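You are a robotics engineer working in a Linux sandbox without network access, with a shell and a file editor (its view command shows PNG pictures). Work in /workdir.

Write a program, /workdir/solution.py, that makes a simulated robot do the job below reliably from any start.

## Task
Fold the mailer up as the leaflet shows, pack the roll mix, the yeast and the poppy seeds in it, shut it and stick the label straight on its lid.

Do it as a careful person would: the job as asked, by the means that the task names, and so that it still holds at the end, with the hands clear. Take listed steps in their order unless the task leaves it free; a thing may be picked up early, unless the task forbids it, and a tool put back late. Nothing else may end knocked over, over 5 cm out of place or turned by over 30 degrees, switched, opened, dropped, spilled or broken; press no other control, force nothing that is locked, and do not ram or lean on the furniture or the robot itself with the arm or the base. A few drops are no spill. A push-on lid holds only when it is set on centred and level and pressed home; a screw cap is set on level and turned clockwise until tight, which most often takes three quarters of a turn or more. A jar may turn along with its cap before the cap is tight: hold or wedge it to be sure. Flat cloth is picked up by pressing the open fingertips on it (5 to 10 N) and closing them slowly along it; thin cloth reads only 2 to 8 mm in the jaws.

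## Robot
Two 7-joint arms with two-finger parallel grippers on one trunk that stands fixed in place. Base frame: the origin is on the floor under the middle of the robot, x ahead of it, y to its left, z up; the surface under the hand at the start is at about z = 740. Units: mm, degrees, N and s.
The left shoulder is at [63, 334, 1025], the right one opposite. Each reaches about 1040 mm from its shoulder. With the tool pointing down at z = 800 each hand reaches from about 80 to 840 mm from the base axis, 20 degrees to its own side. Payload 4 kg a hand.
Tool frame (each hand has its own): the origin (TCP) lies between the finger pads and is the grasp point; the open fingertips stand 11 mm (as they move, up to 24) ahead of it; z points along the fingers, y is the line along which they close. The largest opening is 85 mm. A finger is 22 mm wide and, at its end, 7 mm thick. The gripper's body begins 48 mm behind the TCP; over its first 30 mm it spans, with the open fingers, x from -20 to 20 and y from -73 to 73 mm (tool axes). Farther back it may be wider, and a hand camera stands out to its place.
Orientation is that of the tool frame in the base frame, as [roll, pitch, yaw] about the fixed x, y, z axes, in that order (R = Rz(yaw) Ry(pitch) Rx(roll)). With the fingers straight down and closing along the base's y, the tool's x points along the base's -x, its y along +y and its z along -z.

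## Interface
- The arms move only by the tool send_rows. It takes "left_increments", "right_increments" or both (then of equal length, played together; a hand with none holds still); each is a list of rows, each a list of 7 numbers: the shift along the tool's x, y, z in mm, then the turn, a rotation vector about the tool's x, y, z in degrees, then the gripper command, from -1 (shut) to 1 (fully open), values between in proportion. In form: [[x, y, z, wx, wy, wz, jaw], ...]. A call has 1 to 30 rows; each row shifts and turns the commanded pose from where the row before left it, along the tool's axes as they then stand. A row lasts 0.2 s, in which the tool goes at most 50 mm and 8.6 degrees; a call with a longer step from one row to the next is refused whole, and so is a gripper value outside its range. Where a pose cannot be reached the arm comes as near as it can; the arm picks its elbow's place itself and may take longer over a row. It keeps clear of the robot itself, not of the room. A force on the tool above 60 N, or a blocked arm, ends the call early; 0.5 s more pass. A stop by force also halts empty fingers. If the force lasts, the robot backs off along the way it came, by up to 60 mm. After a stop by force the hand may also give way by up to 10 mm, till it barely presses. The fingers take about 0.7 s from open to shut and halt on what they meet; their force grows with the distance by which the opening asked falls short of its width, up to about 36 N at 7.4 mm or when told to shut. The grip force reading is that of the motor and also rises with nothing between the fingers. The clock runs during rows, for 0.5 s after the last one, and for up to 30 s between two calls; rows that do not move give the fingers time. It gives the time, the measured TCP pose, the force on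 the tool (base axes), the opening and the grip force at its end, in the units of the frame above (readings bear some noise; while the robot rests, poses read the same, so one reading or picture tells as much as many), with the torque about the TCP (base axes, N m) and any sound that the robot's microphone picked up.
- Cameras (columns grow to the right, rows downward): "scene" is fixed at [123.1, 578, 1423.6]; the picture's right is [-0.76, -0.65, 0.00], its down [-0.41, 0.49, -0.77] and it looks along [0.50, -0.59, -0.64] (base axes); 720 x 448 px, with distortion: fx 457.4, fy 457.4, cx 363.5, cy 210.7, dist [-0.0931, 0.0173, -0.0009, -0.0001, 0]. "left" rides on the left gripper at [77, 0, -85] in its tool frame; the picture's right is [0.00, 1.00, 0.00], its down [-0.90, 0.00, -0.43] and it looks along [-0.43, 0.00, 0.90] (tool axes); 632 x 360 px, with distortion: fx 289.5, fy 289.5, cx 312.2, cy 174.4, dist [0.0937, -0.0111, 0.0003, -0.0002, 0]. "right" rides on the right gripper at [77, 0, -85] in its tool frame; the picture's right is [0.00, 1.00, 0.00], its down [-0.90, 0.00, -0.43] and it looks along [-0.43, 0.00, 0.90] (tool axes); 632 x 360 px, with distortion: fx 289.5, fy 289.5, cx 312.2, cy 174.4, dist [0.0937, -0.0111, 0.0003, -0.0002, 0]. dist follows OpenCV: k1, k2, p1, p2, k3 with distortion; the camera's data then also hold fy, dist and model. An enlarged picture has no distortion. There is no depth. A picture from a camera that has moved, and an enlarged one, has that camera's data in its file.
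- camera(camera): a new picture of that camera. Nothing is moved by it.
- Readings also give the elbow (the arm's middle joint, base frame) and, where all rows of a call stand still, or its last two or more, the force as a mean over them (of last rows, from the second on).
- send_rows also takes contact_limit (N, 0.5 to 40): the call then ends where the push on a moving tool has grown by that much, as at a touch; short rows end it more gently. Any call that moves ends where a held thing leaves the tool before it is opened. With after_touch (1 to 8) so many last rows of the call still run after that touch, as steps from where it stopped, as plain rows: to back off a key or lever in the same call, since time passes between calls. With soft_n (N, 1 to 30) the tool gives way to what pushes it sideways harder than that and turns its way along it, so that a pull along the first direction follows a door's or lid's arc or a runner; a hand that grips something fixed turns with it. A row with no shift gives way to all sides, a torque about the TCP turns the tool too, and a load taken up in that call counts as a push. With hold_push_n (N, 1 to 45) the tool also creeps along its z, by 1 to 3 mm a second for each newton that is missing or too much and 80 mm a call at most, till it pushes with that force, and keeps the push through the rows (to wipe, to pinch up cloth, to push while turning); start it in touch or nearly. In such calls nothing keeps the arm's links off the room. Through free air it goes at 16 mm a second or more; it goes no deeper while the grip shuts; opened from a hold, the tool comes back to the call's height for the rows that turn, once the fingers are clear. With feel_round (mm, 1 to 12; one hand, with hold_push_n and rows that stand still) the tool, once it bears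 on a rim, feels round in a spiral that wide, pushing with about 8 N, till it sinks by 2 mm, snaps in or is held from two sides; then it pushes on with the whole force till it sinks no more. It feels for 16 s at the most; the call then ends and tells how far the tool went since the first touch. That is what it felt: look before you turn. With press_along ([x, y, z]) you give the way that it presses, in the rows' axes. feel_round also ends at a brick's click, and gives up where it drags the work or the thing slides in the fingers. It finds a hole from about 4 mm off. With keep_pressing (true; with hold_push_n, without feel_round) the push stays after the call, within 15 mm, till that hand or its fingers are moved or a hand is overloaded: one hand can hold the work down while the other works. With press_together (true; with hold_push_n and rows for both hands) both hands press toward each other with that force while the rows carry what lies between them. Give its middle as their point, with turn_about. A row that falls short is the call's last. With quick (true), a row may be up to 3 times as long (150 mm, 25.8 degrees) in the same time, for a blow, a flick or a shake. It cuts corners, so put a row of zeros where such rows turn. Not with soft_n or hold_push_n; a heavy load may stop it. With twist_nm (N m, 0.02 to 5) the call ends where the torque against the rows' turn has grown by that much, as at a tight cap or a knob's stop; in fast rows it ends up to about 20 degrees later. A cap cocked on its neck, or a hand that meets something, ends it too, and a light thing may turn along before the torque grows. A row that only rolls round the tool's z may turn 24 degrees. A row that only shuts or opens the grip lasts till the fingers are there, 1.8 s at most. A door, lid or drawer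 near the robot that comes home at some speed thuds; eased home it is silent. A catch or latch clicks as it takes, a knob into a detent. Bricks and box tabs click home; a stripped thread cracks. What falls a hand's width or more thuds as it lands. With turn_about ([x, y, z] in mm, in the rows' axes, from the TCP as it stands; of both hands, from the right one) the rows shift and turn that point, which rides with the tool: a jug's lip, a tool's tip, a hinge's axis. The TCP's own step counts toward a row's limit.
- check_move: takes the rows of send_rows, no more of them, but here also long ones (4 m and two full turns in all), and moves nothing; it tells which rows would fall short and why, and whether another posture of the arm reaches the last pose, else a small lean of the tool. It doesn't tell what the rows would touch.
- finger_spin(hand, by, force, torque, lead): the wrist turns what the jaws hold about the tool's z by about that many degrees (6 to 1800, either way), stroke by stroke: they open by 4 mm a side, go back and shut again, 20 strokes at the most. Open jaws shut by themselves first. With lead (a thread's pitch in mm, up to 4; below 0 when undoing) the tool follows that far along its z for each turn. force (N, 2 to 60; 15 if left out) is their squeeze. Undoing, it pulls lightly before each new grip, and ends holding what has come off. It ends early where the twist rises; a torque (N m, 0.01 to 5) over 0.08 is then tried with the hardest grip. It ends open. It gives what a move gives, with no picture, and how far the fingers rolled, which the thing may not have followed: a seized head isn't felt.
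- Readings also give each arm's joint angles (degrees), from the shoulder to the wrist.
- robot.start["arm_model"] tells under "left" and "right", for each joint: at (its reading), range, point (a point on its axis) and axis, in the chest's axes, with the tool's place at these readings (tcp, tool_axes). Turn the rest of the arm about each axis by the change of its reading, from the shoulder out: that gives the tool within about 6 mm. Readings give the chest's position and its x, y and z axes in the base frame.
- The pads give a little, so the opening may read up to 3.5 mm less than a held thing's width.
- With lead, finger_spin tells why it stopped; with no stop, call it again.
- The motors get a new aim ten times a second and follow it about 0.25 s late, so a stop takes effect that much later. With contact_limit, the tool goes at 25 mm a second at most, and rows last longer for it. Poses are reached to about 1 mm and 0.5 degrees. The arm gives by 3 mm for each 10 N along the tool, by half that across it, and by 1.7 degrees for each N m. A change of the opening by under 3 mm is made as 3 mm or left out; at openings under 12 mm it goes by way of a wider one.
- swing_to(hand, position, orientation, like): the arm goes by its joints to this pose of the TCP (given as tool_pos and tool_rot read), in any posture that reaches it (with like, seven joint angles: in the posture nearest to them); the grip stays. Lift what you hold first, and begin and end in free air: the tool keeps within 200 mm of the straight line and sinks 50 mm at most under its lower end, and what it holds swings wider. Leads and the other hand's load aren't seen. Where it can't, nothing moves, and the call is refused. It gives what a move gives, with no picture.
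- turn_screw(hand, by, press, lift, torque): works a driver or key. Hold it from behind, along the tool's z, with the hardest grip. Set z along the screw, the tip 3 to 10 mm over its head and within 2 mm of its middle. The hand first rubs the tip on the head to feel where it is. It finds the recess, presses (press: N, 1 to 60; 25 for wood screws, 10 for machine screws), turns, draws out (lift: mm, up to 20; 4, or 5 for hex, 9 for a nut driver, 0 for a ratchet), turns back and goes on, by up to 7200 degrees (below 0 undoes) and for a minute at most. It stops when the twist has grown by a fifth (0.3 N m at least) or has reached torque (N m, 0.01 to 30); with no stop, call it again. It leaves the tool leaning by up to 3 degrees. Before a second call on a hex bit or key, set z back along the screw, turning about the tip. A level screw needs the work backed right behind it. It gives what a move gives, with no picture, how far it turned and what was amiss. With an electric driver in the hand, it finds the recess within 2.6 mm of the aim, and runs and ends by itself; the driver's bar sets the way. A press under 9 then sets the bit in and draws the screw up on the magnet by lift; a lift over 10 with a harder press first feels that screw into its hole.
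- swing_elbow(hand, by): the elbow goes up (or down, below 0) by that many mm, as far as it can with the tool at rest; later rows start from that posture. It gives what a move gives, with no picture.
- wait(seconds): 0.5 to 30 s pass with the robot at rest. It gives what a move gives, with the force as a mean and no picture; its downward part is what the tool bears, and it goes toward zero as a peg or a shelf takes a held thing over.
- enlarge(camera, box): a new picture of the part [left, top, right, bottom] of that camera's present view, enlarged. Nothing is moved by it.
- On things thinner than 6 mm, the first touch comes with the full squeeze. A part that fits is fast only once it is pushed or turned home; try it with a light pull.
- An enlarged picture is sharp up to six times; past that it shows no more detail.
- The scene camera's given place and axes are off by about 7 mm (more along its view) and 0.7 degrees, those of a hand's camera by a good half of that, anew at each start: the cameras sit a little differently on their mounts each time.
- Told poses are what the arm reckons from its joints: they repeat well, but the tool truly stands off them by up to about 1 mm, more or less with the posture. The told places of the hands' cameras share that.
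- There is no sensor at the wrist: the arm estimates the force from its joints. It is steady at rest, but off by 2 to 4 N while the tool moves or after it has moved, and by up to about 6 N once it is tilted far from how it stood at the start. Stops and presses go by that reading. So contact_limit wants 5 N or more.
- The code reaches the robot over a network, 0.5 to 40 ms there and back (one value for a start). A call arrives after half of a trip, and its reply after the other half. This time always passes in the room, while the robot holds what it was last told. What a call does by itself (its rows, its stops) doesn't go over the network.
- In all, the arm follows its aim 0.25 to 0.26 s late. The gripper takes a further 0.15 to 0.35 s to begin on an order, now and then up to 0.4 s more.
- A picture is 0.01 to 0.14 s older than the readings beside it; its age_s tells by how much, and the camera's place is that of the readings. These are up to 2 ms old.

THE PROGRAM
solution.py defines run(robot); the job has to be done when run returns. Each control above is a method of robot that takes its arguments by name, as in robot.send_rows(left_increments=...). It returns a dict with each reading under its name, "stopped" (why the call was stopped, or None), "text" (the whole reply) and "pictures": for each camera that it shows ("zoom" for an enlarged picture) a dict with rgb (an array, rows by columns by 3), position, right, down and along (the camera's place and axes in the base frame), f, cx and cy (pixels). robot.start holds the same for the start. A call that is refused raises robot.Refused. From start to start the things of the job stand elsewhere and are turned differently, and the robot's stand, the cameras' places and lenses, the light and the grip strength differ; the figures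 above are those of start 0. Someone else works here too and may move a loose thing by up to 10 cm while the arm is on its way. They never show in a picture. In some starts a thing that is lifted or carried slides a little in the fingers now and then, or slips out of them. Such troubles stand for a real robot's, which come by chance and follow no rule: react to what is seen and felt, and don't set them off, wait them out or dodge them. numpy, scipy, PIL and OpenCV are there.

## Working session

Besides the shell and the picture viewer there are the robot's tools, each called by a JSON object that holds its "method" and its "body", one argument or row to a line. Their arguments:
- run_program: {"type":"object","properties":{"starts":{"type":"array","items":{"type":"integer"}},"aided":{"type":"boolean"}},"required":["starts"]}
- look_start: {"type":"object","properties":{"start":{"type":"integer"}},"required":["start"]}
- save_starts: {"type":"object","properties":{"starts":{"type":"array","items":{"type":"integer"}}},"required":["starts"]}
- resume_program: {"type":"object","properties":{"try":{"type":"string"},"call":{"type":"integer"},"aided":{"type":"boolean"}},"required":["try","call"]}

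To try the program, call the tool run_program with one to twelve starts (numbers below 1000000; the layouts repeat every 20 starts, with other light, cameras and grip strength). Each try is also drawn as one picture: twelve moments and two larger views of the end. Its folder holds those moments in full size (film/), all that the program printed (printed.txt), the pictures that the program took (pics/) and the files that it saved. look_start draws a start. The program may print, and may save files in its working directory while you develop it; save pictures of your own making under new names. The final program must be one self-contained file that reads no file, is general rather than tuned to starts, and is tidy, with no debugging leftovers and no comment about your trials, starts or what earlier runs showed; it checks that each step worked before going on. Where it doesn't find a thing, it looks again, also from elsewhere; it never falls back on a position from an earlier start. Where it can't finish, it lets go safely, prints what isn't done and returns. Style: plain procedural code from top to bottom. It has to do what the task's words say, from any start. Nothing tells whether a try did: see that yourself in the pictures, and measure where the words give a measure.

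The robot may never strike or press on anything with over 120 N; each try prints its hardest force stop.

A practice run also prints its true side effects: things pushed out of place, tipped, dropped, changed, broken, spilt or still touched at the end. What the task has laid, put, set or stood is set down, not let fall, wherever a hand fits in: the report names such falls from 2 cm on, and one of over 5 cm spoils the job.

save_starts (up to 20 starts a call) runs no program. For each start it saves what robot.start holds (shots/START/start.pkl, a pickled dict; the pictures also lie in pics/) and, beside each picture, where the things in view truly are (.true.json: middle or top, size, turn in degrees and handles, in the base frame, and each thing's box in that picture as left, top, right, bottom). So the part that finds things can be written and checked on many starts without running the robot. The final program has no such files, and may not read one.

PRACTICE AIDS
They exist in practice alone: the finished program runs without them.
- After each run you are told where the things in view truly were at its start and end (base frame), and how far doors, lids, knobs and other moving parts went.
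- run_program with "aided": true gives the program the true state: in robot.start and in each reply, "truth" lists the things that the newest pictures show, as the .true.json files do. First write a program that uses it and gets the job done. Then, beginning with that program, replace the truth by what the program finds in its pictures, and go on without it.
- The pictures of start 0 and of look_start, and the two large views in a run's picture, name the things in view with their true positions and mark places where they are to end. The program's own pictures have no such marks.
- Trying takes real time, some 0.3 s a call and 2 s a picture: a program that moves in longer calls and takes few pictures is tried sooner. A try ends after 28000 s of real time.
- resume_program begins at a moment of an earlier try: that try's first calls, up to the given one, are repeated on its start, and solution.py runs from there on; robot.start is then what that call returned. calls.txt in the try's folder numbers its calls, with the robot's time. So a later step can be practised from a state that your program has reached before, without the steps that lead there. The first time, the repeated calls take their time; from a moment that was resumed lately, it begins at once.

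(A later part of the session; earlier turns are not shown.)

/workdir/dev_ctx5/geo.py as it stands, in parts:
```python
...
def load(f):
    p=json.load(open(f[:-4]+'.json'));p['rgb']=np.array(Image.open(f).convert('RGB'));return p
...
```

```bash
cd /workdir; cat dev/label.py; cat dev/v.py dev/mk.sh; for s in 7 11 13 12; do echo "--- $s"; sed -n '/== 15fold_tuck/,/== 17/p' runs/054_start$s/log.txt | cut -c1-260; done
```

```text
# ---------------------------------------------------------------- the label

LABEL_SIDE = 95
FEEDER_TOP = 75
# Where the fingertips pinch the label, in its own frame, and where it goes, in the mailer's.
LABEL_CORNER = vec(30, -41, 0)
LABEL_PLACE = vec(22, 2, 61.5)
# How it droops from a pinch at that corner: its middle's shift, its tilt about u and v, and its turn.
DROOP = vec(6, -3, -17, -21, -13, 1.5)


def find_label(pictures, height=FEEDER_TOP, allowed=True):
    """The place of the label where it lies level at a height; its front is the side toward the robot."""
    return find(pictures, 'label', box_shape(LABEL_SIDE, LABEL_SIDE, height, height - 0.5), range(-135, -45, 5), allowed)


def seek_label():
    for place in [state['feeder']] + [vec(x, y) for x, y in ((500, -250), (680, -250), (680, -430), (500, -430))]:
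        if place is not None:
            place = find_label([look_down(1, place)])
        if place is not None:
            state['feeder'] = place
            return place
    raise Failed('the label is not found')


def label_on_lid():
    """The middle of the label on the lid, in the mailer's frame, and its turn; or None."""
    place = find_label([look_down(-1, state['origin'])], LABEL_PLACE[2] - 1, footprint(present_shape(), mailer_pose()))
    return None if place is None else vec(*to_mailer(vec(*place[:2], 0))[:2], wrap(place[2] - mailer_pose()[2], 90))


def label_grip(heading, pitch=6):
    """Tool axes in the label's frame for a level pinch that comes from its front right."""
    z = vec(0, cos(pitch), -sin(pitch))
    return turn(Z, heading) @ np.column_stack([X, np.cross(z, X), z])


def on_feeder(place, heading, back=0, up=0):
    axes = turn(Z, place[2]) @ label_grip(heading)
    return placed(LABEL_CORNER + Z * (FEEDER_TOP - 1 + up), place) - axes @ (spot(axes) + Z * back), axes


def push_box(s, toward, distance):
    """Push the shut box across the table with the tips of the open fingers."""
    axes, half = stance(-toward, *(-8 * toward[:2])), abs(toward @ vec(99.5, 60.5, 0))

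    def pose(gone, height):
        return at(toward * (gone - half) + Z * height, axes, 85, lead=toward)

    park(-s)
    prepare(s, 85, pose(-25, 25), pose(distance, 25))
    move(s, pose(-25, 130), pose(-25, 75))
    check(move(s, pose(-25, 25), contact_limit=10), 'there is no room for the fingers beside the box')
    move(s, pose(distance, 25), step=15)
    move(s, pose(distance - 15, 25), pose(distance - 15, 130))
    set_mailer(*to_world(toward * distance)[:2], mailer_pose()[2])
    view(s)


def make_room_for_label():
    """The level hand needs the box well ahead of the robot and clear of the feeder."""
    goal = vec(560, max(seek_label()[1] + 400, 70))
    for s, toward, axis in ((1, -X, 1), (-1, Y, 0)):
        if state['origin'][axis] < goal[axis] - 10:
            push_box(s, toward, goal[axis] - state['origin'][axis])
    check(np.all(state['origin'][:2] > goal - 25), 'the box is not where the label can be laid on it')


def take_label():
    """Pinch the label's free corner and peel it off the feeder; returns the hand's heading in the label's frame."""
    place = seek_label()

    def way(heading):
        return [on_feeder(place, heading, 50, 150), on_feeder(place, heading, 50), on_feeder(place, heading),
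                at(LABEL_PLACE + LABEL_CORNER, label_grip(heading, 16)), at(LABEL_PLACE + LABEL_CORNER + Z * 100, label_grip(heading))]

    def worth(heading):
        wrist = min((position - 309.5 * axes[:, 2])[0] for position, axes in way(heading))
        return min(best_swivel(1, way(heading))[1], (wrist - 140) / 4, 12) - abs(heading - 65) / 10

    heading = max(range(35, 100, 5), key=worth)
    note('heading', heading, worth(heading))  # DEV
    state['jaw'][1] = 26
    swing(1, *way(heading))
    move(1, on_feeder(place, heading, 50, -4))
    move(1, on_feeder(place, heading), step=10)
    set_jaw(1, 0)
    move(1, on_feeder(place, heading, 0, 90), step=5)
    where('lifted', 'label', 'right', 'scene')  # DEV
    return heading


def hanging_label(corner):
    """How far the label in the right hand hangs from where it should, along u and v and in its turn."""
    picture, pinch = photograph(-1), tip(1)

    def sheet(values):
        droop = cv2.Rodrigues(np.radians([*(DROOP[3:5] + values[4:]), 0]))[0] @ turn(Z, DROOP[5])
        points = (box_shape(LABEL_SIDE, LABEL_SIDE, 0.2) @ droop.T + DROOP[:3] - corner) @ turn(Z, values[2]).T
        return (points + pinch + values[[0, 1, 3]]) @ state['frame'].T + state['origin']

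    guess = max((vec(u, v, twist, 0, 0, 0) for u in (-10, 0, 10) for v in (-10, 0, 10) for twist in range(-30, 31, 6)),
                key=lambda values: agreement([picture], 'label', sheet(values)))
    values, _, matched = fit([picture], 'label', lambda values: [project(picture, sheet(values))], guess, [8, 8, 6, 1, 2, 2], (16, 8, 5, 3))
    note(f'hanging {values} m={matched:.2f}')  # DEV
    check(matched > 0.4, 'the label is not seen in the fingers')
    return values[:3]


def lay_label():
    """Lower the label by its corner till it lies on the lid, tack its middle down and draw the fingers out."""
    def held(u, v, z, pitch=6):
        return at(LABEL_PLACE + corner + [u, v, z], label_grip(heading, pitch))

    watch, tacking = at([-60, 0, 130], stance(X, -55, 0)), stance(X, -20, 0)
    park(1)
    prepare(-1, 0, watch, at(LABEL_PLACE, tacking))
    if label_on_lid() is not None:
        return
    park(-1)
    corner, heading = LABEL_CORNER, take_label()
    move(-1, above(watch, 100), watch)
    move(1, held(-7, 7, 100), step=15, angle=4)
    for _ in range(3):
        move(1, held(-7, 7, 70), step=6, angle=2)
        stay(1)
        u, v, twist = hanging_label(corner)
        where('hang', 'label', 'left')  # DEV
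        if np.hypot(u, v) < 3 and abs(twist) < 1.5:
            break
        corner, heading = corner - turn(Z, -twist) @ vec(u, v, 0), heading - twist
    move(1, *[held(*step) for step in ((-7, 7, 45), (-5, 4, 35, 9), (-3, 2, 25, 12), (-2, 0, 15, 15), (-2, -1, 10, 16))], step=3)
    where('laid', 'label', 'left')  # DEV
    move(-1, at(LABEL_PLACE + Z * 28, tacking), at(LABEL_PLACE + Z * 8, tacking))
    press_down(12, -1)
    set_jaw(1, 16)
    back = -label_grip(heading, 0)[:2, 2]
    move(1, held(*back * 6, 16, 16), held(*back * 40, 16, 16), step=3)
    rise(100, -1)
    park(-1)
    position, axes = state['aim'][1]
    move(1, (position + Z * 20, axes), (position + Z * 150, upright(axes)))
    park(1)
    check(label_on_lid() is not None, 'the label is not on the lid')


def press_label():
    """Press the label on all over."""
    axes = stance(X)
    state['jaw'][-1] = 0
    label = label_on_lid()
    check(label is not None, 'the label is not on the lid')
    for u in (0, -32, 32):
        for v in (0, -32, 32):
            point = vec(*label[:2], LABEL_PLACE[2]) + turn(Z, label[2]) @ vec(u, v, 0)
            move(-1, at(point + Z * 12, axes))
            move(-1, at(point - Z * 12, axes), step=3, contact_limit=8)
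            stay(0.6)
            rise(75, -1)
    view(-1)
    label = label_on_lid()
    note('label', label)  # DEV
    where('end', 'label', 'left')  # DEV
    log('end', 'left', 'scene', snap=True)  # DEV
    check(label is not None and abs(label[2]) < 5, 'the label is not straight on the lid')
    park(-1)
exec(open('/workdir/dev/offline.py').read())
for f in 'place fold pack shut label'.split(): exec(open(f'/workdir/dev/{f}.py').read())
def note(*a): print(*a)
def load(run,start,n):
    f=glob.glob(f'/workdir/runs/{run:03d}_start{start}/p{n:03d}_*.pkl')[0]; d=pickle.load(open(f,'rb'))
    state.update(d['state']); state['reply']=d['reply']; p=dict(d['pic']); p['rgb']=cv2.imdecode(p['rgb'],1)
    return develop(d['hand'],p),d
#!/bin/sh
# [STOP=step] mk.sh [runnumber start step]  -> solution.py ; with args embeds that checkpoint and prints try + call
cd /workdir/dev
python3 - "$@" > /tmp/resume.py <<'Q'
import sys,glob,pickle,base64,zlib,os
print('STOP =',repr(os.environ.get('STOP')))
if len(sys.argv)>3:
    d='/workdir/runs/%03d_start%s'%(int(sys.argv[1]),sys.argv[2]); b=open(f'{d}/ck_{int(sys.argv[3]):02d}.pkl','rb').read()
    print('RESUME =',repr(base64.b64encode(zlib.compress(b)).decode())); print('try',d.split('/')[-1],'call',pickle.loads(b)[1],file=sys.stderr)
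else: print('RESUME = None')
Q
cat core.py devtools.py /tmp/resume.py see.py place.py fold.py pack.py shut.py label.py main.py > ../solution.py
python3 -m py_compile ../solution.py; python3 /workdir/dev/undef.py ../solution.py; date +%T
--- 7
987 == 15fold_tuck
994 look p66 m=0.99 at [472. -53. -92.] err [ 0.8 -1.3  0.2] F=91~1/90 B=90~1/89
1001 tuck pinched 2.9 R 52,59,203 f 2,2,1 L -103,-19,57 f -0,0,-26 | RLW=95 TF=0 | -1,-1,1 0 0
1018 look p67 m=0.97 at [472. -53. -92.] err [ 0.6 -1.3  0.7] F=91~1/90 B=89~0/89 T=33~5/39
1018 == 16shut_lid
1032 look p68 m=0.97 at [472. -53. -92.] err [ 0.8 -0.8  0.2] F=92~1/90 B=89~1/89 T=34~8/?
1040 lid down R 1,-61,78 f -1,1,-2 L -103,-19,57 f -0,1,-26 | L=68 TF=39 | -1,-1,1 0 0
1046 in-48 R 1,-9,91 f -7,6,-25 L -103,-19,57 f -0,-0,-25 | BW=84 L=53 TF=94 | -1,0,1 0 0
1050 w50 R 1,-23,80 f -6,6,-15 L -103,-19,57 f -0,-0,-26 | BW=86 L=59 TF=74 | -1,0,1 0 0
1053 home R 1,-52,55 f -3,7,-9 L -103,-19,57 f -0,0,-25 | L=81 TF=29 | -1,0,1 0 0
1063   ! ['stopped in row 3 (left hand): LEFT']
1070 look p69 m=0.88 at [487. -55. -92.] err [-1.1 -1.4  0.8] F=92~1/90 B=90~1/90 T=60~10/36! L=51~1/50
1070 alone R 147,-15,243 f -1,-0,1 L -331,-93,271 f 1,-1,3 | BW=90 L=50 TF=36 | -1,1,1 -1 0
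1070 FAILED ['File "solution.py", line 1690, in run', 'File "solution.py", line 1473, in shut_lid', 'File "solution.py", line 21, in check', 'raise Failed(trouble)', '<run_path>.Failed: the lid does not stay shut']
1070 failed R 147,-15,243 f -1,-0,1 L -331,-93,271 f 1,-1,3 |  | -1,1,1 -1 0
1090 look p70 m=0.97 at [487. -55. -92.] err [-1.  -1.2  0.5] F=92~1/90 B=90~1/90 T=34~4/36 L=50~1/50
1106 look p71 m=0.97 at [487. -55. -92.] err [ 0.1 -1.8  0.6] F=92~1/90 B=91~1/90 T=37~2/36 L=49~1/50
1113 lid down R 0,-61,76 f 1,1,-1 L -103,-18,58 f 1,1,-26 | L=70 TF=47 | -2,-0,1 -1 0
1120 in-48 R -0,-13,78 f 1,3,-2 L -103,-18,58 f 1,1,-26 | BW=89 L=59 TF=110 | -2,-0,1 -1 0
1124 w50 R -0,-25,74 f -1,3,-2 L -103,-18,58 f 1,1,-26 | BW=90 L=72 TF=112 | -2,-0,1 -1 0
1125   ! ['stopped in row 4 (right hand): LEFT']
1129 home R -1,-50,50 f -1,-1,-1 L -103,-20,58 f 4,3,-31 | BW=91 L=91 TF=89 | -2,-0,1 -1 0
1139   ! ['stopped in row 3 (left hand): LEFT']
1146 look p72 m=0.96 at [487. -56. -92.] err [-0.3 -1.6  0.6] F=91~1/90 B=91~1/91 T=89~7/89 L=84~1/91
1146 alone R 149,1,244 f 0,0,1 L -328,-94,272 f 0,-1,1 |  | -2,0,1 -1 0
1146 == 17make_room_for_label
--- 11
1062 == 15fold_tuck
1069 look p68 m=0.90 at [483. 108. -88.] err [ 0.7 -2.4  0.7] F=90~1/90 B=91~1/90
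1076 tuck pinched 2.9 R 52,60,203 f -1,-2,-4 L -107,-16,56 f -0,-0,-28 | L=0 RLW=99 | -2,-1,1 -1 0
1094 look p69 m=0.90 at [484. 108. -87.] err [ 1.4 -0.8 -0.3] F=91~1/90 B=90~1/89 T=32~5/39
1094 == 16shut_lid
1107 look p70 m=0.90 at [484. 108. -87.] err [ 0.6 -2.4 -0.4] F=91~1/90 B=89~1/89 T=32~8/?
1114 lid down R -1,-61,81 f -2,1,-11 L -108,-17,56 f -0,-0,-28 | L=66 TF=40 | -2,-0,1 0 0
1120 in-48 R -1,-17,93 f -9,17,-31 L -108,-16,56 f -0,-4,-25 | BW=84 L=57 TF=77 | -3,4,1 1 0
1124 w50 R -1,-30,79 f -4,13,-17 L -108,-16,56 f 0,-4,-25 | L=66 TF=56 | -3,4,1 1 0
1127 home R -1,-47,74 f -14,10,-43 L -108,-16,56 f -0,-4,-25 | L=70 TF=41 | -3,4,1 1 0
1137   ! ['stopped in row 3 (left hand): LEFT']
1144 look p71 BAD m=0.76 at [492. 110. -87.] err [-3.4 -2.6 -0.3] F=95~2/90 B=86~2/? T=60~10/32! L=47~2/43
1144 alone R 152,-4,244 f 0,-1,1 L -332,-73,271 f -1,-0,1 | L=43 TF=32 | -2,4,1 0 0
1144 FAILED ['File "solution.py", line 1690, in run', 'File "solution.py", line 1473, in shut_lid', 'File "solution.py", line 21, in check', 'raise Failed(trouble)', '<run_path>.Failed: the lid does not stay shut']
1144 failed R 152,-4,244 f 0,-1,1 L -332,-73,271 f -1,-0,1 | BW=90 | -2,4,1 0 0
1160 look p72 m=0.97 at [492. 110. -87.] err [-0.6  0.3 -0.8] F=92~1/90 B=89~1/90 T=32~4/32 L=44~1/43
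1176 look p73 m=0.88 at [492. 110. -87.] err [ 0.2 -2.7 -0.3] F=90~1/90 B=90~1/90 T=27~4/32 L=44~1/43
1183 lid down R -0,-61,76 f -0,1,-3 L -105,-17,58 f -1,0,-30 | L=74 TF=45 | -3,-0,1 0 0
1190 in-48 R -1,-13,77 f 3,2,-4 L -105,-17,58 f -1,0,-30 | L=56 TF=113 | -3,-0,1 0 0
1195   ! ['stopped in row 2 (right hand): LEFT']
1197 w50 R 1,-26,72 f -3,4,-5 L -105,-17,58 f -4,1,-34 | L=74 TF=102 | -2,4,1 0 0
1198   ! ['stopped in row 4 (right hand): LEFT']
1202 home R 1,-50,49 f 1,1,-5 L -105,-18,58 f -3,1,-35 | L=91 TF=89 | -2,4,1 0 0
1212   ! ['stopped in row 3 (left hand): LEFT']
1218 look p74 m=0.90 at [496. 109. -87.] err [-0.8 -1.7  0.4] F=91~1/89 B=90~1/91 T=84~2/89 L=84~1/91
1218 alone R 150,-5,244 f -2,-1,-1 L -335,-76,272 f -1,-0,1 |  | -2,1,1 0 0
1218 == 17make_room_for_label
--- 13
1076 == 15fold_tuck
1083 look p70 m=0.94 at [475. 119. -90.] err [ 0.7 -1.7  0.1] F=90~1/90 B=90~1/90
1090 tuck pinched 2.7 R 52,60,202 f -3,1,0 L -104,-16,57 f 0,2,-29 | RLW=94 | -2,-1,1 0 0
1108 look p71 m=0.99 at [476. 119. -90.] err [ 1.8 -1.7 -0. ] F=90~1/90 B=89~1/89 T=38~1/39
1108 == 16shut_lid
1119 look p72 m=0.96 at [476. 119. -90.] err [ 0.4 -0.9 -0.2] F=91~1/90 B=89~1/89 T=38~5/?
1126 lid down R -0,-60,81 f -0,-1,-9 L -104,-17,57 f 0,2,-29 | L=66 TF=39 | -1,-0,1 0 0
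1131 in-48 R -1,-21,89 f -11,23,-25 L -105,-14,57 f -1,-3,-25 | BW=84 L=61 TF=68 | -2,6,1 1 0
1135 w50 R -1,-30,77 f -6,11,-13 L -105,-14,57 f -1,-2,-25 | L=68 TF=53 | -2,6,1 1 0
1138 home R 1,-61,52 f -8,15,-13 L -105,-11,57 f 2,-5,-26 | LOW=90 L=92 TF=-4 | -3,12,1 3 0
1149   ! ['stopped in row 3 (left hand): LEFT']
1156 look p73 m=0.90 at [493. 122. -87.] err [-0.6 -1.3  0.6] F=91~1/90 B=90~1/90 T=85~10/8! L=57~2/57
1156 alone R 152,-26,244 f 1,1,-0 L -332,-72,272 f -0,1,1 | BW=90 L=57 TF=8 | -1,1,1 -1 0
1156 FAILED ['File "solution.py", line 1690, in run', 'File "solution.py", line 1473, in shut_lid', 'File "solution.py", line 21, in check', 'raise Failed(trouble)', '<run_path>.Failed: the lid does not stay shut']
1156 failed R 152,-26,244 f 1,1,-0 L -332,-72,272 f -0,1,1 | LOW=90 | -1,1,1 -1 0
1174 look p74 m=0.97 at [493. 122. -87.] err [ 0.3 -0.6  0.2] F=90~1/90 B=90~1/90 T=10~3/8 L=57~1/57
1190 look p75 m=0.91 at [493. 122. -87.] err [-0.3 -1.2  0.6] F=89~1/90 B=90~1/90 T=8~4/8 L=57~1/57
1196 lid down R -0,-61,76 f 1,1,-0 L -103,-17,57 f -1,2,-30 | L=85 TF=15 | -1,0,1 -1 0
1201 in-48 R -0,-11,77 f 1,4,-2 L -103,-17,57 f -1,2,-30 | L=88 | -1,0,1 -1 0
1205 w50 R 1,-24,73 f -0,1,-1 L -103,-17,57 f -1,1,-30 | TF=12 | -1,0,1 -1 0
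1208 home R 0,-52,56 f -3,7,-13 L -103,-17,57 f -1,1,-29 | FW=91 TF=38 | -1,0,1 -1 0
1218   ! ['stopped in row 3 (right hand): LEFT']
1225 look p76 m=0.87 at [493. 122. -87.] err [ 0.7 -1.4  0.4] F=90~1/91 B=91~1/91 T=80~10/16! L=56~1/57
1225 alone R 149,-0,244 f -0,-1,-0 L -335,-74,272 f -0,-0,1 | L=57 TF=16 | -1,-1,1 0 0
1225 FAILED ['File "solution.py", line 1690, in run', 'File "solution.py", line 1473, in shut_lid', 'File "solution.py", line 21, in check', 'raise Failed(trouble)', '<run_path>.Failed: the lid does not stay shut']
1225 failed R 149,-0,244 f -0,-1,-0 L -335,-74,272 f -0,-0,1 |  | -1,-1,1 0 0
1243 look p77 m=0.99 at [493. 122. -87.] err [ 0.9 -0.5  0.2] F=92~1/91 B=91~1/91 T=16~3/16 L=57~1/57
1258 look p78 m=0.93 at [493. 122. -87.] err [ 0.3 -1.   0.4] F=92~1/91 B=91~1/91 T=14~4/16 L=57~1/57
1265 lid down R -0,-61,76 f 1,-0,-1 L -104,-17,57 f -1,2,-29 | L=84 | -1,-0,1 0 0
1270 in-48 R -0,-11,77 f -1,2,-0 L -104,-17,57 f -1,2,-29 | L=88 | -1,-0,1 0 0
1274 w50 R -0,-24,73 f -2,-1,-1 L -104,-17,57 f -1,2,-29 | BW=91 TF=14 | -1,-0,1 0 0
1277 home R -1,-54,55 f -1,6,-11 L -104,-17,57 f -1,2,-28 | TF=35 | -1,-0,1 0 0
1287   ! ['stopped in row 3 (right hand): LEFT']
1294 look p79 m=0.89 at [493. 122. -87.] err [ 1.1 -0.9  0.3] F=91~2/91 B=92~1/91 T=75~10/16! L=56~1/57
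1294 alone R 150,-1,244 f -1,-0,0 L -335,-75,271 f -0,-0,1 | L=57 TF=16 | -1,-1,1 0 0
1294 FAILED ['File "solution.py", line 1690, in run', 'File "solution.py", line 1473, in shut_lid', 'File "solution.py", line 21, in check', 'raise Failed(trouble)', '<run_path>.Failed: the lid does not stay shut']
1294 failed R 150,-1,244 f -1,-0,0 L -335,-75,271 f -0,-0,1 |  | -1,-1,1 0 0
--- 12
1181 == 15fold_tuck
1188 look p79 m=0.99 at [421.  84. -87.] err [ 0.6 -1.6 -0.2] F=91~1/90 B=90~1/90
1194 tuck pinched 2.9 R 52,58,203 f 2,1,1 L -104,-20,56 f -1,2,-31 | RLW=95 | -2,-1,1 0 0
1212 look p80 m=0.97 at [421.  84. -87.] err [ 2.1 -1.9  0.2] F=91~1/90 B=89~0/89 T=32~5/39
1212 == 16shut_lid
1226 look p81 m=0.99 at [421.  84. -87.] err [ 0.9 -2.   0. ] F=92~1/90 B=89~1/89 T=32~8/?
1234 lid down R 1,-61,77 f 3,-3,-2 L -105,-19,56 f -0,2,-30 | L=69 TF=40 | -2,-1,1 0 0
1239 in-48 R 0,-14,79 f 0,2,-4 L -105,-19,56 f -0,2,-30 | BW=87 L=54 TF=93 | -2,-1,1 0 0
1243   ! ['stopped in row 3 (right hand): LEFT']
1244 w50 R 1,-23,73 f -2,-2,-1 L -104,-19,56 f -1,3,-38 | BW=91 L=68 TF=117 | -1,-1,1 0 0
1248 home R -0,-51,50 f 4,-1,-2 L -104,-19,56 f -1,3,-38 | L=91 TF=89 | -1,-1,1 0 0
1258   ! ['stopped in row 3 (left hand): LEFT']
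1265 look p82 m=1.00 at [421.  83. -87.] err [ 0.6 -1.1 -0.2] F=90~1/89 B=91~1/91 T=90~10/88 L=85~5/91
1265 alone R 150,0,245 f -1,-1,2 L -331,-6,272 f -1,1,2 |  | -1,-1,1 0 0
1265 == 17make_room_for_label
```

```bash
cd /workdir; for r in 054_start7 054_start11 054_start12 054_start13 054_start17 054_start19 053_start2 053_start8 053_start11 053_start12 053_start13 053_start16; do echo "--- $r"; grep -E "packed|squeezed|lid down|in-48|w50 " runs/$r/log.txt | head -8| cut -c1-170; done
python3 - <<'E'
import pickle,glob
for r in '054_start7 054_start11 054_start12 054_start13 054_start17 054_start19'.split():
    print(r)
    for f in sorted(glob.glob(f'/workdir/runs/{r}/p*_1[56]*.pkl')):
        T=pickle.load(open(f,'rb'))['truth']
        print('  ',f.split('/')[-1],{k[7:]:round(v['now']) for k,v in T.items() if 'wing' in k})
E
```

```text
--- 054_start7
775 packed roll mix true [477.0, 0.0, 759.0] -2.0 in mailer [-54.7   2.7  19. ] 90 tilt 0
819 packed yeast true [499.0, -76.0, 753.0] -92.0 in mailer [20.9 27.4 13. ] 0 tilt 0
864 packed poppy seeds true [449.0, -75.0, 753.0] 88.0 in mailer [ 21.8 -22.6  13. ] 0 tilt 0
922 squeezed 14.4 R 104,-18,56 f 2,-0,-26 L -62,54,104 f -1,-0,-1 | LLW=160 RLW=-2 | 0,1,1 0 0
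978 squeezed 13.7 R 62,54,104 f 2,2,-0 L -103,-18,57 f -0,1,-26 | LLW=95 RLW=160 | -2,-0,1 0 0
1040 lid down R 1,-61,78 f -1,1,-2 L -103,-19,57 f -0,1,-26 | L=68 TF=39 | -1,-1,1 0 0
1046 in-48 R 1,-9,91 f -7,6,-25 L -103,-19,57 f -0,-0,-25 | BW=84 L=53 TF=94 | -1,0,1 0 0
1050 w50 R 1,-23,80 f -6,6,-15 L -103,-19,57 f -0,-0,-26 | BW=86 L=59 TF=74 | -1,0,1 0 0
--- 054_start11
841 packed roll mix true [481.0, 169.0, 759.0] 3.0 in mailer [-58.8   2.9  19. ] 90 tilt 0
896 packed yeast true [509.0, 91.0, 753.0] 94.0 in mailer [21.3 26.8 13. ] 1 tilt 0
943 packed poppy seeds true [459.0, 84.0, 753.0] 92.0 in mailer [ 21.1 -24.4  13. ] 0 tilt 0
996 squeezed 13.7 R 108,-19,56 f -1,-0,-31 L -62,54,103 f -2,-0,-0 | LLW=160 L=2 RLW=-1 | 1,-1,1 0 0
1053 squeezed 11.2 R 62,53,104 f 1,-3,-4 L -107,-18,56 f -0,-0,-29 | LLW=95 L=3 RLW=165 | -2,-1,1 0 0
1114 lid down R -1,-61,81 f -2,1,-11 L -108,-17,56 f -0,-0,-28 | L=66 TF=40 | -2,-0,1 0 0
1120 in-48 R -1,-17,93 f -9,17,-31 L -108,-16,56 f -0,-4,-25 | BW=84 L=57 TF=77 | -3,4,1 1 0
1124 w50 R -1,-30,79 f -4,13,-17 L -108,-16,56 f 0,-4,-25 | L=66 TF=56 | -3,4,1 1 0
--- 054_start12
951 packed roll mix true [416.0, 137.0, 759.0] -177.0 in mailer [-55.4  -2.   19. ] -90 tilt 0
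1000 packed yeast true [448.0, 61.0, 753.0] 93.0 in mailer [21.7 26.7 13. ] 0 tilt 0
1062 packed poppy seeds true [396.0, 59.0, 753.0] -87.0 in mailer [ 21.9 -25.2  13. ] 0 tilt 0
1115 squeezed 13.7 R 103,-18,56 f 0,-2,-28 L -62,54,104 f 0,1,-2 | LLW=161 | -2,-1,1 0 0
1172 squeezed 13.7 R 62,54,103 f 0,0,1 L -105,-18,56 f -1,2,-30 | LLW=96 RLW=160 | -2,1,1 0 0
1234 lid down R 1,-61,77 f 3,-3,-2 L -105,-19,56 f -0,2,-30 | L=69 TF=40 | -2,-1,1 0 0
1239 in-48 R 0,-14,79 f 0,2,-4 L -105,-19,56 f -0,2,-30 | BW=87 L=54 TF=93 | -2,-1,1 0 0
1244 w50 R 1,-23,73 f -2,-2,-1 L -104,-19,56 f -1,3,-38 | BW=91 L=68 TF=117 | -1,-1,1 0 0
--- 054_start13
861 packed roll mix true [476.0, 173.0, 759.0] 0.0 in mailer [-56.1   0.4  19. ] -89 tilt 0
905 packed yeast true [501.0, 95.0, 753.0] -90.0 in mailer [22.  26.2 13. ] 0 tilt 0
951 packed poppy seeds true [451.0, 95.0, 753.0] -91.0 in mailer [ 22.2 -23.7  13. ] 0 tilt 0
1010 squeezed 12.2 R 105,-20,56 f -2,1,-31 L -62,53,104 f -1,-1,-3 | LLW=162 L=0 | -0,-0,1 0 0
1067 squeezed 13.9 R 62,54,104 f -3,-1,-0 L -105,-16,57 f 0,2,-29 | LLW=97 RLW=159 | -2,0,1 0 0
1126 lid down R -0,-60,81 f -0,-1,-9 L -104,-17,57 f 0,2,-29 | L=66 TF=39 | -1,-0,1 0 0
1131 in-48 R -1,-21,89 f -11,23,-25 L -105,-14,57 f -1,-3,-25 | BW=84 L=61 TF=68 | -2,6,1 1 0
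1135 w50 R -1,-30,77 f -6,11,-13 L -105,-14,57 f -1,-2,-25 | L=68 TF=53 | -2,6,1 1 0
--- 054_start17
816 packed roll mix true [516.0, 76.0, 759.0] -179.0 in mailer [-54.5   0.9  19. ] -89 tilt 0
856 packed yeast true [539.0, -1.0, 753.0] 90.0 in mailer [22.2 24.1 13. ] 0 tilt 0
902 packed poppy seeds true [487.0, -1.0, 753.0] 89.0 in mailer [ 22.3 -27.7  13. ] -1 tilt 0
960 squeezed 11.5 R 105,-20,57 f -0,1,-28 L -62,54,104 f 3,-3,-3 | LLW=162 L=0 | 2,-0,1 -1 0
1018 squeezed 14.1 R 62,54,103 f -1,-1,2 L -106,-18,56 f 3,-1,-30 | LLW=97 RLW=160 | -0,-0,1 0 0
1078 lid down R -1,-60,80 f -2,-0,-9 L -106,-21,56 f 3,-2,-29 | L=66 TF=39 | -0,-1,1 0 0
1084 in-48 R -1,-12,95 f -8,14,-30 L -106,-20,56 f 4,-3,-27 | L=53 TF=86 | -0,-0,1 1 0
1088 w50 R -1,-27,80 f -7,8,-16 L -106,-20,56 f 4,-3,-28 | L=63 TF=65 | -0,-0,1 1 0
--- 054_start19
782 packed roll mix true [486.0, 18.0, 759.0] -4.0 in mailer [-55.8   5.9  19. ] 87 tilt 0
830 packed yeast true [507.0, -60.0, 753.0] 89.0 in mailer [21.6 28.2 13. ] 0 tilt 0
871 packed poppy seeds true [457.0, -59.0, 753.0] 88.0 in mailer [ 21.8 -22.   13. ] -1 tilt 0
930 squeezed 12.7 R 105,-18,57 f -2,-0,-32 L -62,53,104 f 2,-3,-2 | LLW=162 L=0 | 1,-0,1 0 0
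988 squeezed 12.0 R 62,53,104 f -1,-1,1 L -105,-18,57 f 1,1,-30 | LLW=96 RLW=163 | -1,-1,2 0 0
1050 lid down R 0,-60,81 f -2,-1,-9 L -105,-19,57 f 2,2,-30 | L=66 TF=39 | -1,-1,1 0 0
1057 in-48 R 1,-20,89 f -10,23,-28 L -106,-17,57 f 2,-3,-26 | L=61 TF=71 | -1,5,1 1 0
1060 w50 R 1,-29,77 f -6,11,-14 L -106,-17,57 f 2,-3,-26 | L=67 TF=54 | -1,5,1 1 0
--- 053_start2
692 packed roll mix true [418.0, 32.0, 759.0] 0.0 in mailer [-51.5   1.7  19. ] -90 tilt 0
726 packed yeast true [441.0, -38.0, 753.0] 90.0 in mailer [22.1 24.8 13. ] 1 tilt 0
798 packed poppy seeds true [394.0, -38.0, 753.0] 90.0 in mailer [ 22.2 -21.6  13. ] 0 tilt 0
853 squeezed 13.7 R 106,-20,56 f 0,0,-30 L -62,54,103 f 2,-1,-0 | LLW=160 | 1,-1,1 0 0
906 squeezed 11.7 R 62,54,103 f 1,0,0 L -105,-16,57 f 1,2,-29 | LLW=95 LWT=91 L=0 RLW=164 | -0,-1,2 0 0
948 lid down R 1,-61,77 f 0,-2,-3 L -104,-21,57 f 1,2,-29 | L=68 TF=39 | -0,-3,1 1 0
956 in-48 R 0,-13,78 f 3,2,-2 L -104,-21,57 f 1,2,-29 | BW=91 L=55 TF=115 | -0,-3,1 1 0
960 w50 R 1,-25,74 f -1,2,-5 L -104,-21,57 f 1,2,-29 | L=69 TF=123 | -0,-3,1 1 0
--- 053_start8
759 packed roll mix true [424.0, 59.0, 759.0] 177.0 in mailer [-51.    6.1  19. ] 89 tilt 0
792 packed yeast true [441.0, 2.0, 753.0] 88.0 in mailer [22.  25.4 13. ] 1 tilt 0
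829 packed poppy seeds true [394.0, 3.0, 753.0] -92.0 in mailer [ 23.6 -22.1  13. ] 1 tilt 0
879 squeezed 13.6 R 106,-19,56 f -1,2,-30 L -63,54,104 f 2,-3,1 | LLW=160 L=0 | 0,-1,1 1 0
932 squeezed 13.6 R 62,54,104 f -0,1,-2 L -104,-17,56 f -2,1,-29 | LLW=95 RLW=160 | -1,-0,1 1 0
973 lid down R 1,-60,76 f 1,2,-4 L -105,-17,56 f -2,0,-29 | L=70 TF=39 | -2,1,1 1 0
980 in-48 R 0,-12,78 f -0,5,-6 L -105,-16,56 f -2,0,-29 | BW=88 L=53 TF=94 | -2,1,1 1 0
984 w50 R 1,-21,74 f -0,-2,-4 L -105,-17,56 f -1,1,-29 | L=66 TF=119 | -2,-1,1 0 0
--- 053_start11
698 packed roll mix true [468.0, 164.0, 759.0] -2.0 in mailer [-51.5   1.3  19. ] 90 tilt 0
733 packed yeast true [488.0, 108.0, 768.0] 86.0 in mailer [26.2 22.9 28. ] -2 tilt 34
818 packed poppy seeds true [438.0, 112.0, 750.0] -92.0 in mailer [-125.5  116.2   10. ] -34 tilt 0
--- 053_start12
--- 053_start13
--- 053_start16
652 packed roll mix true [424.0, 22.0, 759.0] 2.0 in mailer [-51.9   2.3  19. ] -90 tilt 0
054_start7
   p066_15fold_tuck.pkl {'left lid wing': 95, 'right lid wing': 95}
   p067_15fold_tuck.pkl {'left lid wing': 95, 'right lid wing': 95}
   p068_16shut_lid.pkl {'left lid wing': 95, 'right lid wing': 95}
   p069_16shut_lid.pkl {'right lid wing': 95}
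   p070_16shut_lid.pkl {'left lid wing': 95, 'right lid wing': 95}
   p071_16shut_lid.pkl {'left lid wing': 95, 'right lid wing': 95}
   p072_16shut_lid.pkl {'right lid wing': 95, 'left lid wing': 95}
054_start11
   p068_15fold_tuck.pkl {'left lid wing': 95, 'right lid wing': 99}
   p069_15fold_tuck.pkl {'left lid wing': 95, 'right lid wing': 98}
   p070_16shut_lid.pkl {'left lid wing': 95, 'right lid wing': 98}
   p071_16shut_lid.pkl {'right lid wing': 98}
   p072_16shut_lid.pkl {'left lid wing': 95, 'right lid wing': 98}
   p073_16shut_lid.pkl {'left lid wing': 95, 'right lid wing': 98}
   p074_16shut_lid.pkl {'right lid wing': 98, 'left lid wing': 95}
054_start12
   p079_15fold_tuck.pkl {'left lid wing': 96, 'right lid wing': 95}
   p080_15fold_tuck.pkl {'left lid wing': 96, 'right lid wing': 95}
   p081_16shut_lid.pkl {'left lid wing': 96, 'right lid wing': 95}
   p082_16shut_lid.pkl {'right lid wing': 95}
054_start13
   p070_15fold_tuck.pkl {'left lid wing': 97, 'right lid wing': 94}
   p071_15fold_tuck.pkl {'left lid wing': 97, 'right lid wing': 94}
   p072_16shut_lid.pkl {'left lid wing': 97, 'right lid wing': 94}
   p073_16shut_lid.pkl {'right lid wing': 94, 'left lid wing': 96}
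   p074_16shut_lid.pkl {'left lid wing': 96, 'right lid wing': 94}
   p075_16shut_lid.pkl {'left lid wing': 96, 'right lid wing': 94}
   p076_16shut_lid.pkl {'right lid wing': 94, 'left lid wing': 96}
   p077_16shut_lid.pkl {'left lid wing': 96, 'right lid wing': 94}
   p078_16shut_lid.pkl {'left lid wing': 96, 'right lid wing': 94}
   p079_16shut_lid.pkl {'right lid wing': 94, 'left lid wing': 96}
054_start17
   p066_15fold_tuck.pkl {'left lid wing': 97, 'right lid wing': 95}
   p067_15fold_tuck.pkl {'left lid wing': 97, 'right lid wing': 95}
   p068_16shut_lid.pkl {'left lid wing': 97, 'right lid wing': 95}
   p069_16shut_lid.pkl {'right lid wing': 95}
   p070_16shut_lid.pkl {'left lid wing': 97, 'right lid wing': 95}
   p071_16shut_lid.pkl {'left lid wing': 97, 'right lid wing': 95}
   p072_16shut_lid.pkl {'right lid wing': 95, 'left lid wing': 97}
054_start19
   p068_15fold_tuck.pkl {'left lid wing': 96, 'right lid wing': 97}
   p069_15fold_tuck.pkl {'left lid wing': 96, 'right lid wing': 97}
   p070_16shut_lid.pkl {'left lid wing': 96, 'right lid wing': 97}
   p071_16shut_lid.pkl {'right lid wing': 97}
   p072_16shut_lid.pkl {'left lid wing': 96, 'right lid wing': 97}
   p073_16shut_lid.pkl {'left lid wing': 96, 'right lid wing': 97}
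   p074_16shut_lid.pkl {'right lid wing': 97, 'left lid wing': 96}
```

```bash
cd /workdir; echo "--- 0"; sed -n '/== 08/,/== 11/p' runs/054_start0/log.txt | cut -c1-230 | grep -v "find p" | head -60
```

```text
--- 0
536 == 08make_room_on_left
554 == 09fold_side -1
577 look p32 m=0.92 at [506.  28. -89.] err [-0.1 -0.9 -0.3] F=90~1/88 B=89~0/88
607 look p33 BAD m=0.99 at [507.  28. -89.] err [ 0.2  4.1 -0.3] F=90~4/88 B=89~0/88
613 preload 10 short -1.5 [14.6 -2.2 -3.9]
616 flap R 50,-1,5 f -11,3,-43 L -139,1,54 f 7,-3,-3 | LIW=58 LWT=10 | 4,-0,1 0 0
628 pinched 2.9 R 50,-1,5 f -5,2,-41 L -160,-0,29 f 3,-3,-0 | LIW=76 LOW=4 | 4,-0,1 0 0
630   ! ['stopped in row 6 (right hand): the force on the tool passed its limit at 60 N (the readings are from after the stop); the commande']
630 FAILED ['File "solution.py", line 131, in move_both', 'File "solution.py", line 116, in send', 'File "solution.py", line 21, in check', 'raise Failed(trouble)', '<run_path>.Failed: an arm was stopped: stopped in row 6 (right h
630 failed R 51,-1,7 f -3,1,-5 L -149,-0,61 f 3,-3,1 | LBE=80 LFE=80 LIW=53 LOW=32 LWT=5 L=0 | 5,-0,2 0 1
653 look p34 m=0.91 at [507.   7. -89.] err [ 0.5 -0.6 -0.6] F=89~1/88 B=88~0/88 LIW=25~12/40! LOW=52~12/? LWT=10~12/?
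672 look p35 m=0.79 at [507.   7. -89.] err [0.6 3.4 0.3] F=89~6/88 B=88~0/88 LIW=-27~11/? LOW=48~6/? LWT=12~11/?
677 roll R 49,-1,5 f -3,1,-38 L -80,-0,54 f 0,-3,-1 | LBE=73 LFE=73 LOW=17 LWT=1 | 3,-1,1 0 0
682 gap 14.4 R 49,-1,5 f -3,1,-38 L -93,2,35 f -1,-2,-12 | FW=91 LBE=69 LFE=71 LOW=4 RBE=90 | 3,-1,1 0 0
692 down 9 -6 9.2 R 49,-1,5 f -2,1,-37 L -94,34,11 f 4,-4,-36 | LBE=53 LFE=65 LIW=39 | 3,-1,1 0 0
696 up R 49,-1,5 f -3,1,-38 L -95,0,111 f 0,-2,1 | FW=90 LBE=56 LFE=55 | 3,-1,1 0 0
696 == 10pack roll mix
702 look p36 m=0.92 at [507.   7. -89.] err [ 1.7 -1.7 -0.7] F=89~4/90 B=89~1/88
722 between -3
724 grip roll mix -145 51.6 9.2
730 look p40 m=0.90 at [507.   7. -89.] err [ 1.2 -1.2 -0.4] F=89~4/90 B=89~1/88
736 laid R 215,-20,241 f -0,-0,1 L -26,3,23 f 2,-3,-2 |  | -1,-1,1 0 0
753 look p42 m=0.72 at [507.   7. -89.] err [ 0.3 -2.6 -0.2] F=93~1/90 B=89~0/88
770 look p43 BAD m=0.78 at [507.   7. -89.] err [ 0.4  4.9 -0.3] F=91~1/90 B=89~0/88
777   ! ['stopped in row 3 (right hand): LEFT']
782 look p44 m=0.69 at [507.   7. -89.] err [-0.4 -1.5 -0.3] F=92~1/90 B=89~1/88
785 packed roll mix true [508.0, 64.0, 759.0] 1.0 in mailer [-58.5   2.1  19. ] -90 tilt 0
785 == 11pack yeast
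```

```bash
cd /workdir; echo "--- 12"; sed -n '/== 08/,/== 10/p' runs/054_start12/log.txt | cut -c1-230 | grep -v "find p" | head -60; echo "--- 19"; sed -n '/== 02/,/== 03/p' runs/054_start19/log.txt | cut -c1-230
```

```text
--- 12
516 == 08make_room_on_left
554 look p32 m=0.92 at [413. 121. -91.] err [ 1.1 -0.8  0.2] F=89~1/88 B=89~0/88
568 == 09fold_side -1
578 look p33 m=0.90 at [415.  73. -89.] err [-0.1 -0.8 -0.7] F=90~1/88 B=89~0/?
606   ! ['swing -1 sw 20 margin -1']
610 look p34 m=0.91 at [416.  73. -89.] err [ 1.7 -0.7  0.2] F=90~4/88 B=89~0/89
616 preload 10 short 0.6 [15.8 -2.1 -5.3]
619 flap R 46,-4,5 f -9,-1,-42 L -140,0,54 f 5,1,-6 | LIW=62 LWT=8 | -1,-2,1 0 0
630 pinched 2.9 R 47,-4,5 f -1,-1,-39 L -162,-0,30 f 5,1,-0 | LIW=73 LOW=6 LWT=11 | 0,-2,1 0 0
644 look p35 BAD m=0.67 at [417.  71. -89.] err [ 1.2 15.3 -0. ] F=87~3/88 B=83~2/88 LIW=32~8/? LOW=49~3/? LWT=11~9/?
650 roll R 61,-4,5 f -2,-1,-39 L -79,0,55 f 1,-0,-3 | LBE=90 LFE=90 LIW=102 LOW=90 LWT=13 | 15,-1,1 0 0
655 gap 16.4 R 61,-4,5 f -1,-2,-39 L -83,0,30 f -15,1,-3 | LIW=126 LWT=49 | 14,-1,1 0 0
666   ! ['heard: click, click']
666 down 9 -2 11.2 R 59,-4,5 f 1,-3,-37 L -84,31,12 f -18,3,-31 | LIW=95 | 12,-1,1 0 0
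668   ! ['left hand out of reach, approached as far as the arm can: row 4 (row 4: joint 4, 6 at its end (1 is at the shoulder); short by 5.0']
668 FAILED ['File "solution.py", line 131, in move_both', 'File "solution.py", line 116, in send', 'File "solution.py", line 21, in check', 'raise Failed(trouble)', '<run_path>.Failed: an arm was stopped: out of reach']
668 failed R 59,-4,5 f 1,-3,-38 L -89,31,13 f -9,1,-5 | LIW=94 L=-0 | 12,-1,1 0 0
693 look p36 m=0.95 at [417.  78. -89.] err [ 0.6 -1.3 -0.3] F=91~1/89 B=89~0/89 LIW=80~15/94! LOW=70~15/? LWT=60~15/?
710   ! ['swing -1 sw 20 margin -180']
712 look p37 BAD m=0.79 at [419.  77. -88.] err [  2.2 -14.4  -0.1] F=88~1/89 B=88~0/89 LIW=72~15/94! LOW=68~1/? LWT=51~14/?
718 roll R 32,-4,5 f -2,-2,-40 L -81,1,60 f 2,2,-13 | FW=89 LWT=85 | -14,-2,1 0 0
724 gap 12.8 R 31,-4,5 f -2,-2,-40 L -87,1,31 f -12,-1,-7 | LIW=87 LWT=93 | -14,-2,1 0 0
730   ! ['stopped in row 2 (left hand): the force on the tool passed its limit at 63 N (the readings are from after the stop); the commanded']
730 FAILED ['File "solution.py", line 131, in move_both', 'File "solution.py", line 116, in send', 'File "solution.py", line 21, in check', 'raise Failed(trouble)', '<run_path>.Failed: an arm was stopped: stopped in row 2 (left ha
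730 failed R 31,-3,6 f -1,-1,-4 L -87,28,34 f -1,2,-1 | BW=89 LIW=86 LWT=95 | -15,-2,1 0 0
755 look p38 m=0.89 at [419.  85. -88.] err [ 1.  -1.4 -0.1] F=91~1/89 B=89~0/89 LIW=80~15/? LOW=70~15/? LWT=60~15/?
776   ! ['swing -1 sw 20 margin 1']
779 look p39 m=0.82 at [421.  85. -87.] err [ 1.4 -1.1  0.1] F=91~4/89 B=89~0/89 LIW=80~15/86 LOW=90~2/? LWT=60~15/?
785 roll R 46,-4,5 f 0,-0,-40 L -80,-0,54 f -1,-1,1 | LWT=94 | -1,-1,1 0 0
790 gap 14.4 R 46,-4,5 f 0,-1,-39 L -95,0,27 f -0,-1,2 |  | -1,-1,1 0 0
800 down 9 -2 9.5 R 46,-4,5 f 0,-1,-39 L -95,30,11 f 4,3,-34 | LIW=88 LWT=93 | -1,-1,1 0 0
803 up R 46,-4,5 f 0,-1,-39 L -95,0,110 f -1,1,2 | LWT=91 | -1,-1,1 0 0
803 == 10pack roll mix
--- 19
90 == 02break_creases
101 look p15 m=0.95 at [459. -34. -89.] err [ 1.6 -1.1  0.1]
118 look p16 m=0.96 at [459. -34. -89.] err [0.  0.9 0.1]
125 preload 14 short 0.2 [ 3.5 19.5 -8.7]
128 flap R 38,16,7 f -3,-9,-37 L -28,-41,51 f 5,12,-10 | FW=60 | 2,4,1 -2 0
135   ! ['stopped in row 12 (right hand): the force on the tool passed its limit at 60 N (the readings are from after the stop); the command']
135 FAILED ['File "solution.py", line 131, in move_both', 'File "solution.py", line 116, in send', 'File "solution.py", line 21, in check', 'raise Failed(trouble)', '<run_path>.Failed: an arm was stopped: stopped in row 12 (right 
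135 failed R 39,18,8 f -2,-0,-3 L -28,-84,24 f 2,2,-1 | FW=30 | 2,7,1 -2 0
159 look p17 m=0.88 at [469. -35. -91.] err [ 1.8 -0.6 -0.3] F=9~5/27!
179 look p18 m=0.93 at [469. -35. -91.] err [-0.1  1.1 -0.3] F=28~3/27
186 preload 14 short -3.4 [  1.4  17.7 -10.1]
188 flap R 37,17,7 f -2,-10,-37 L -28,-32,47 f 2,4,1 | FW=75 | 1,0,1 0 0
200 pinched 3.2 R 37,17,7 f -4,2,-41 L -28,-59,31 f -0,0,-3 | FW=89 | 1,1,1 -1 0
249 look p19 m=0.88 at [470. -35. -91.] err [-0.4  1.4 -0.3] F=52~1/50 B=24~0/25
249 == 03fold_back_wall
```

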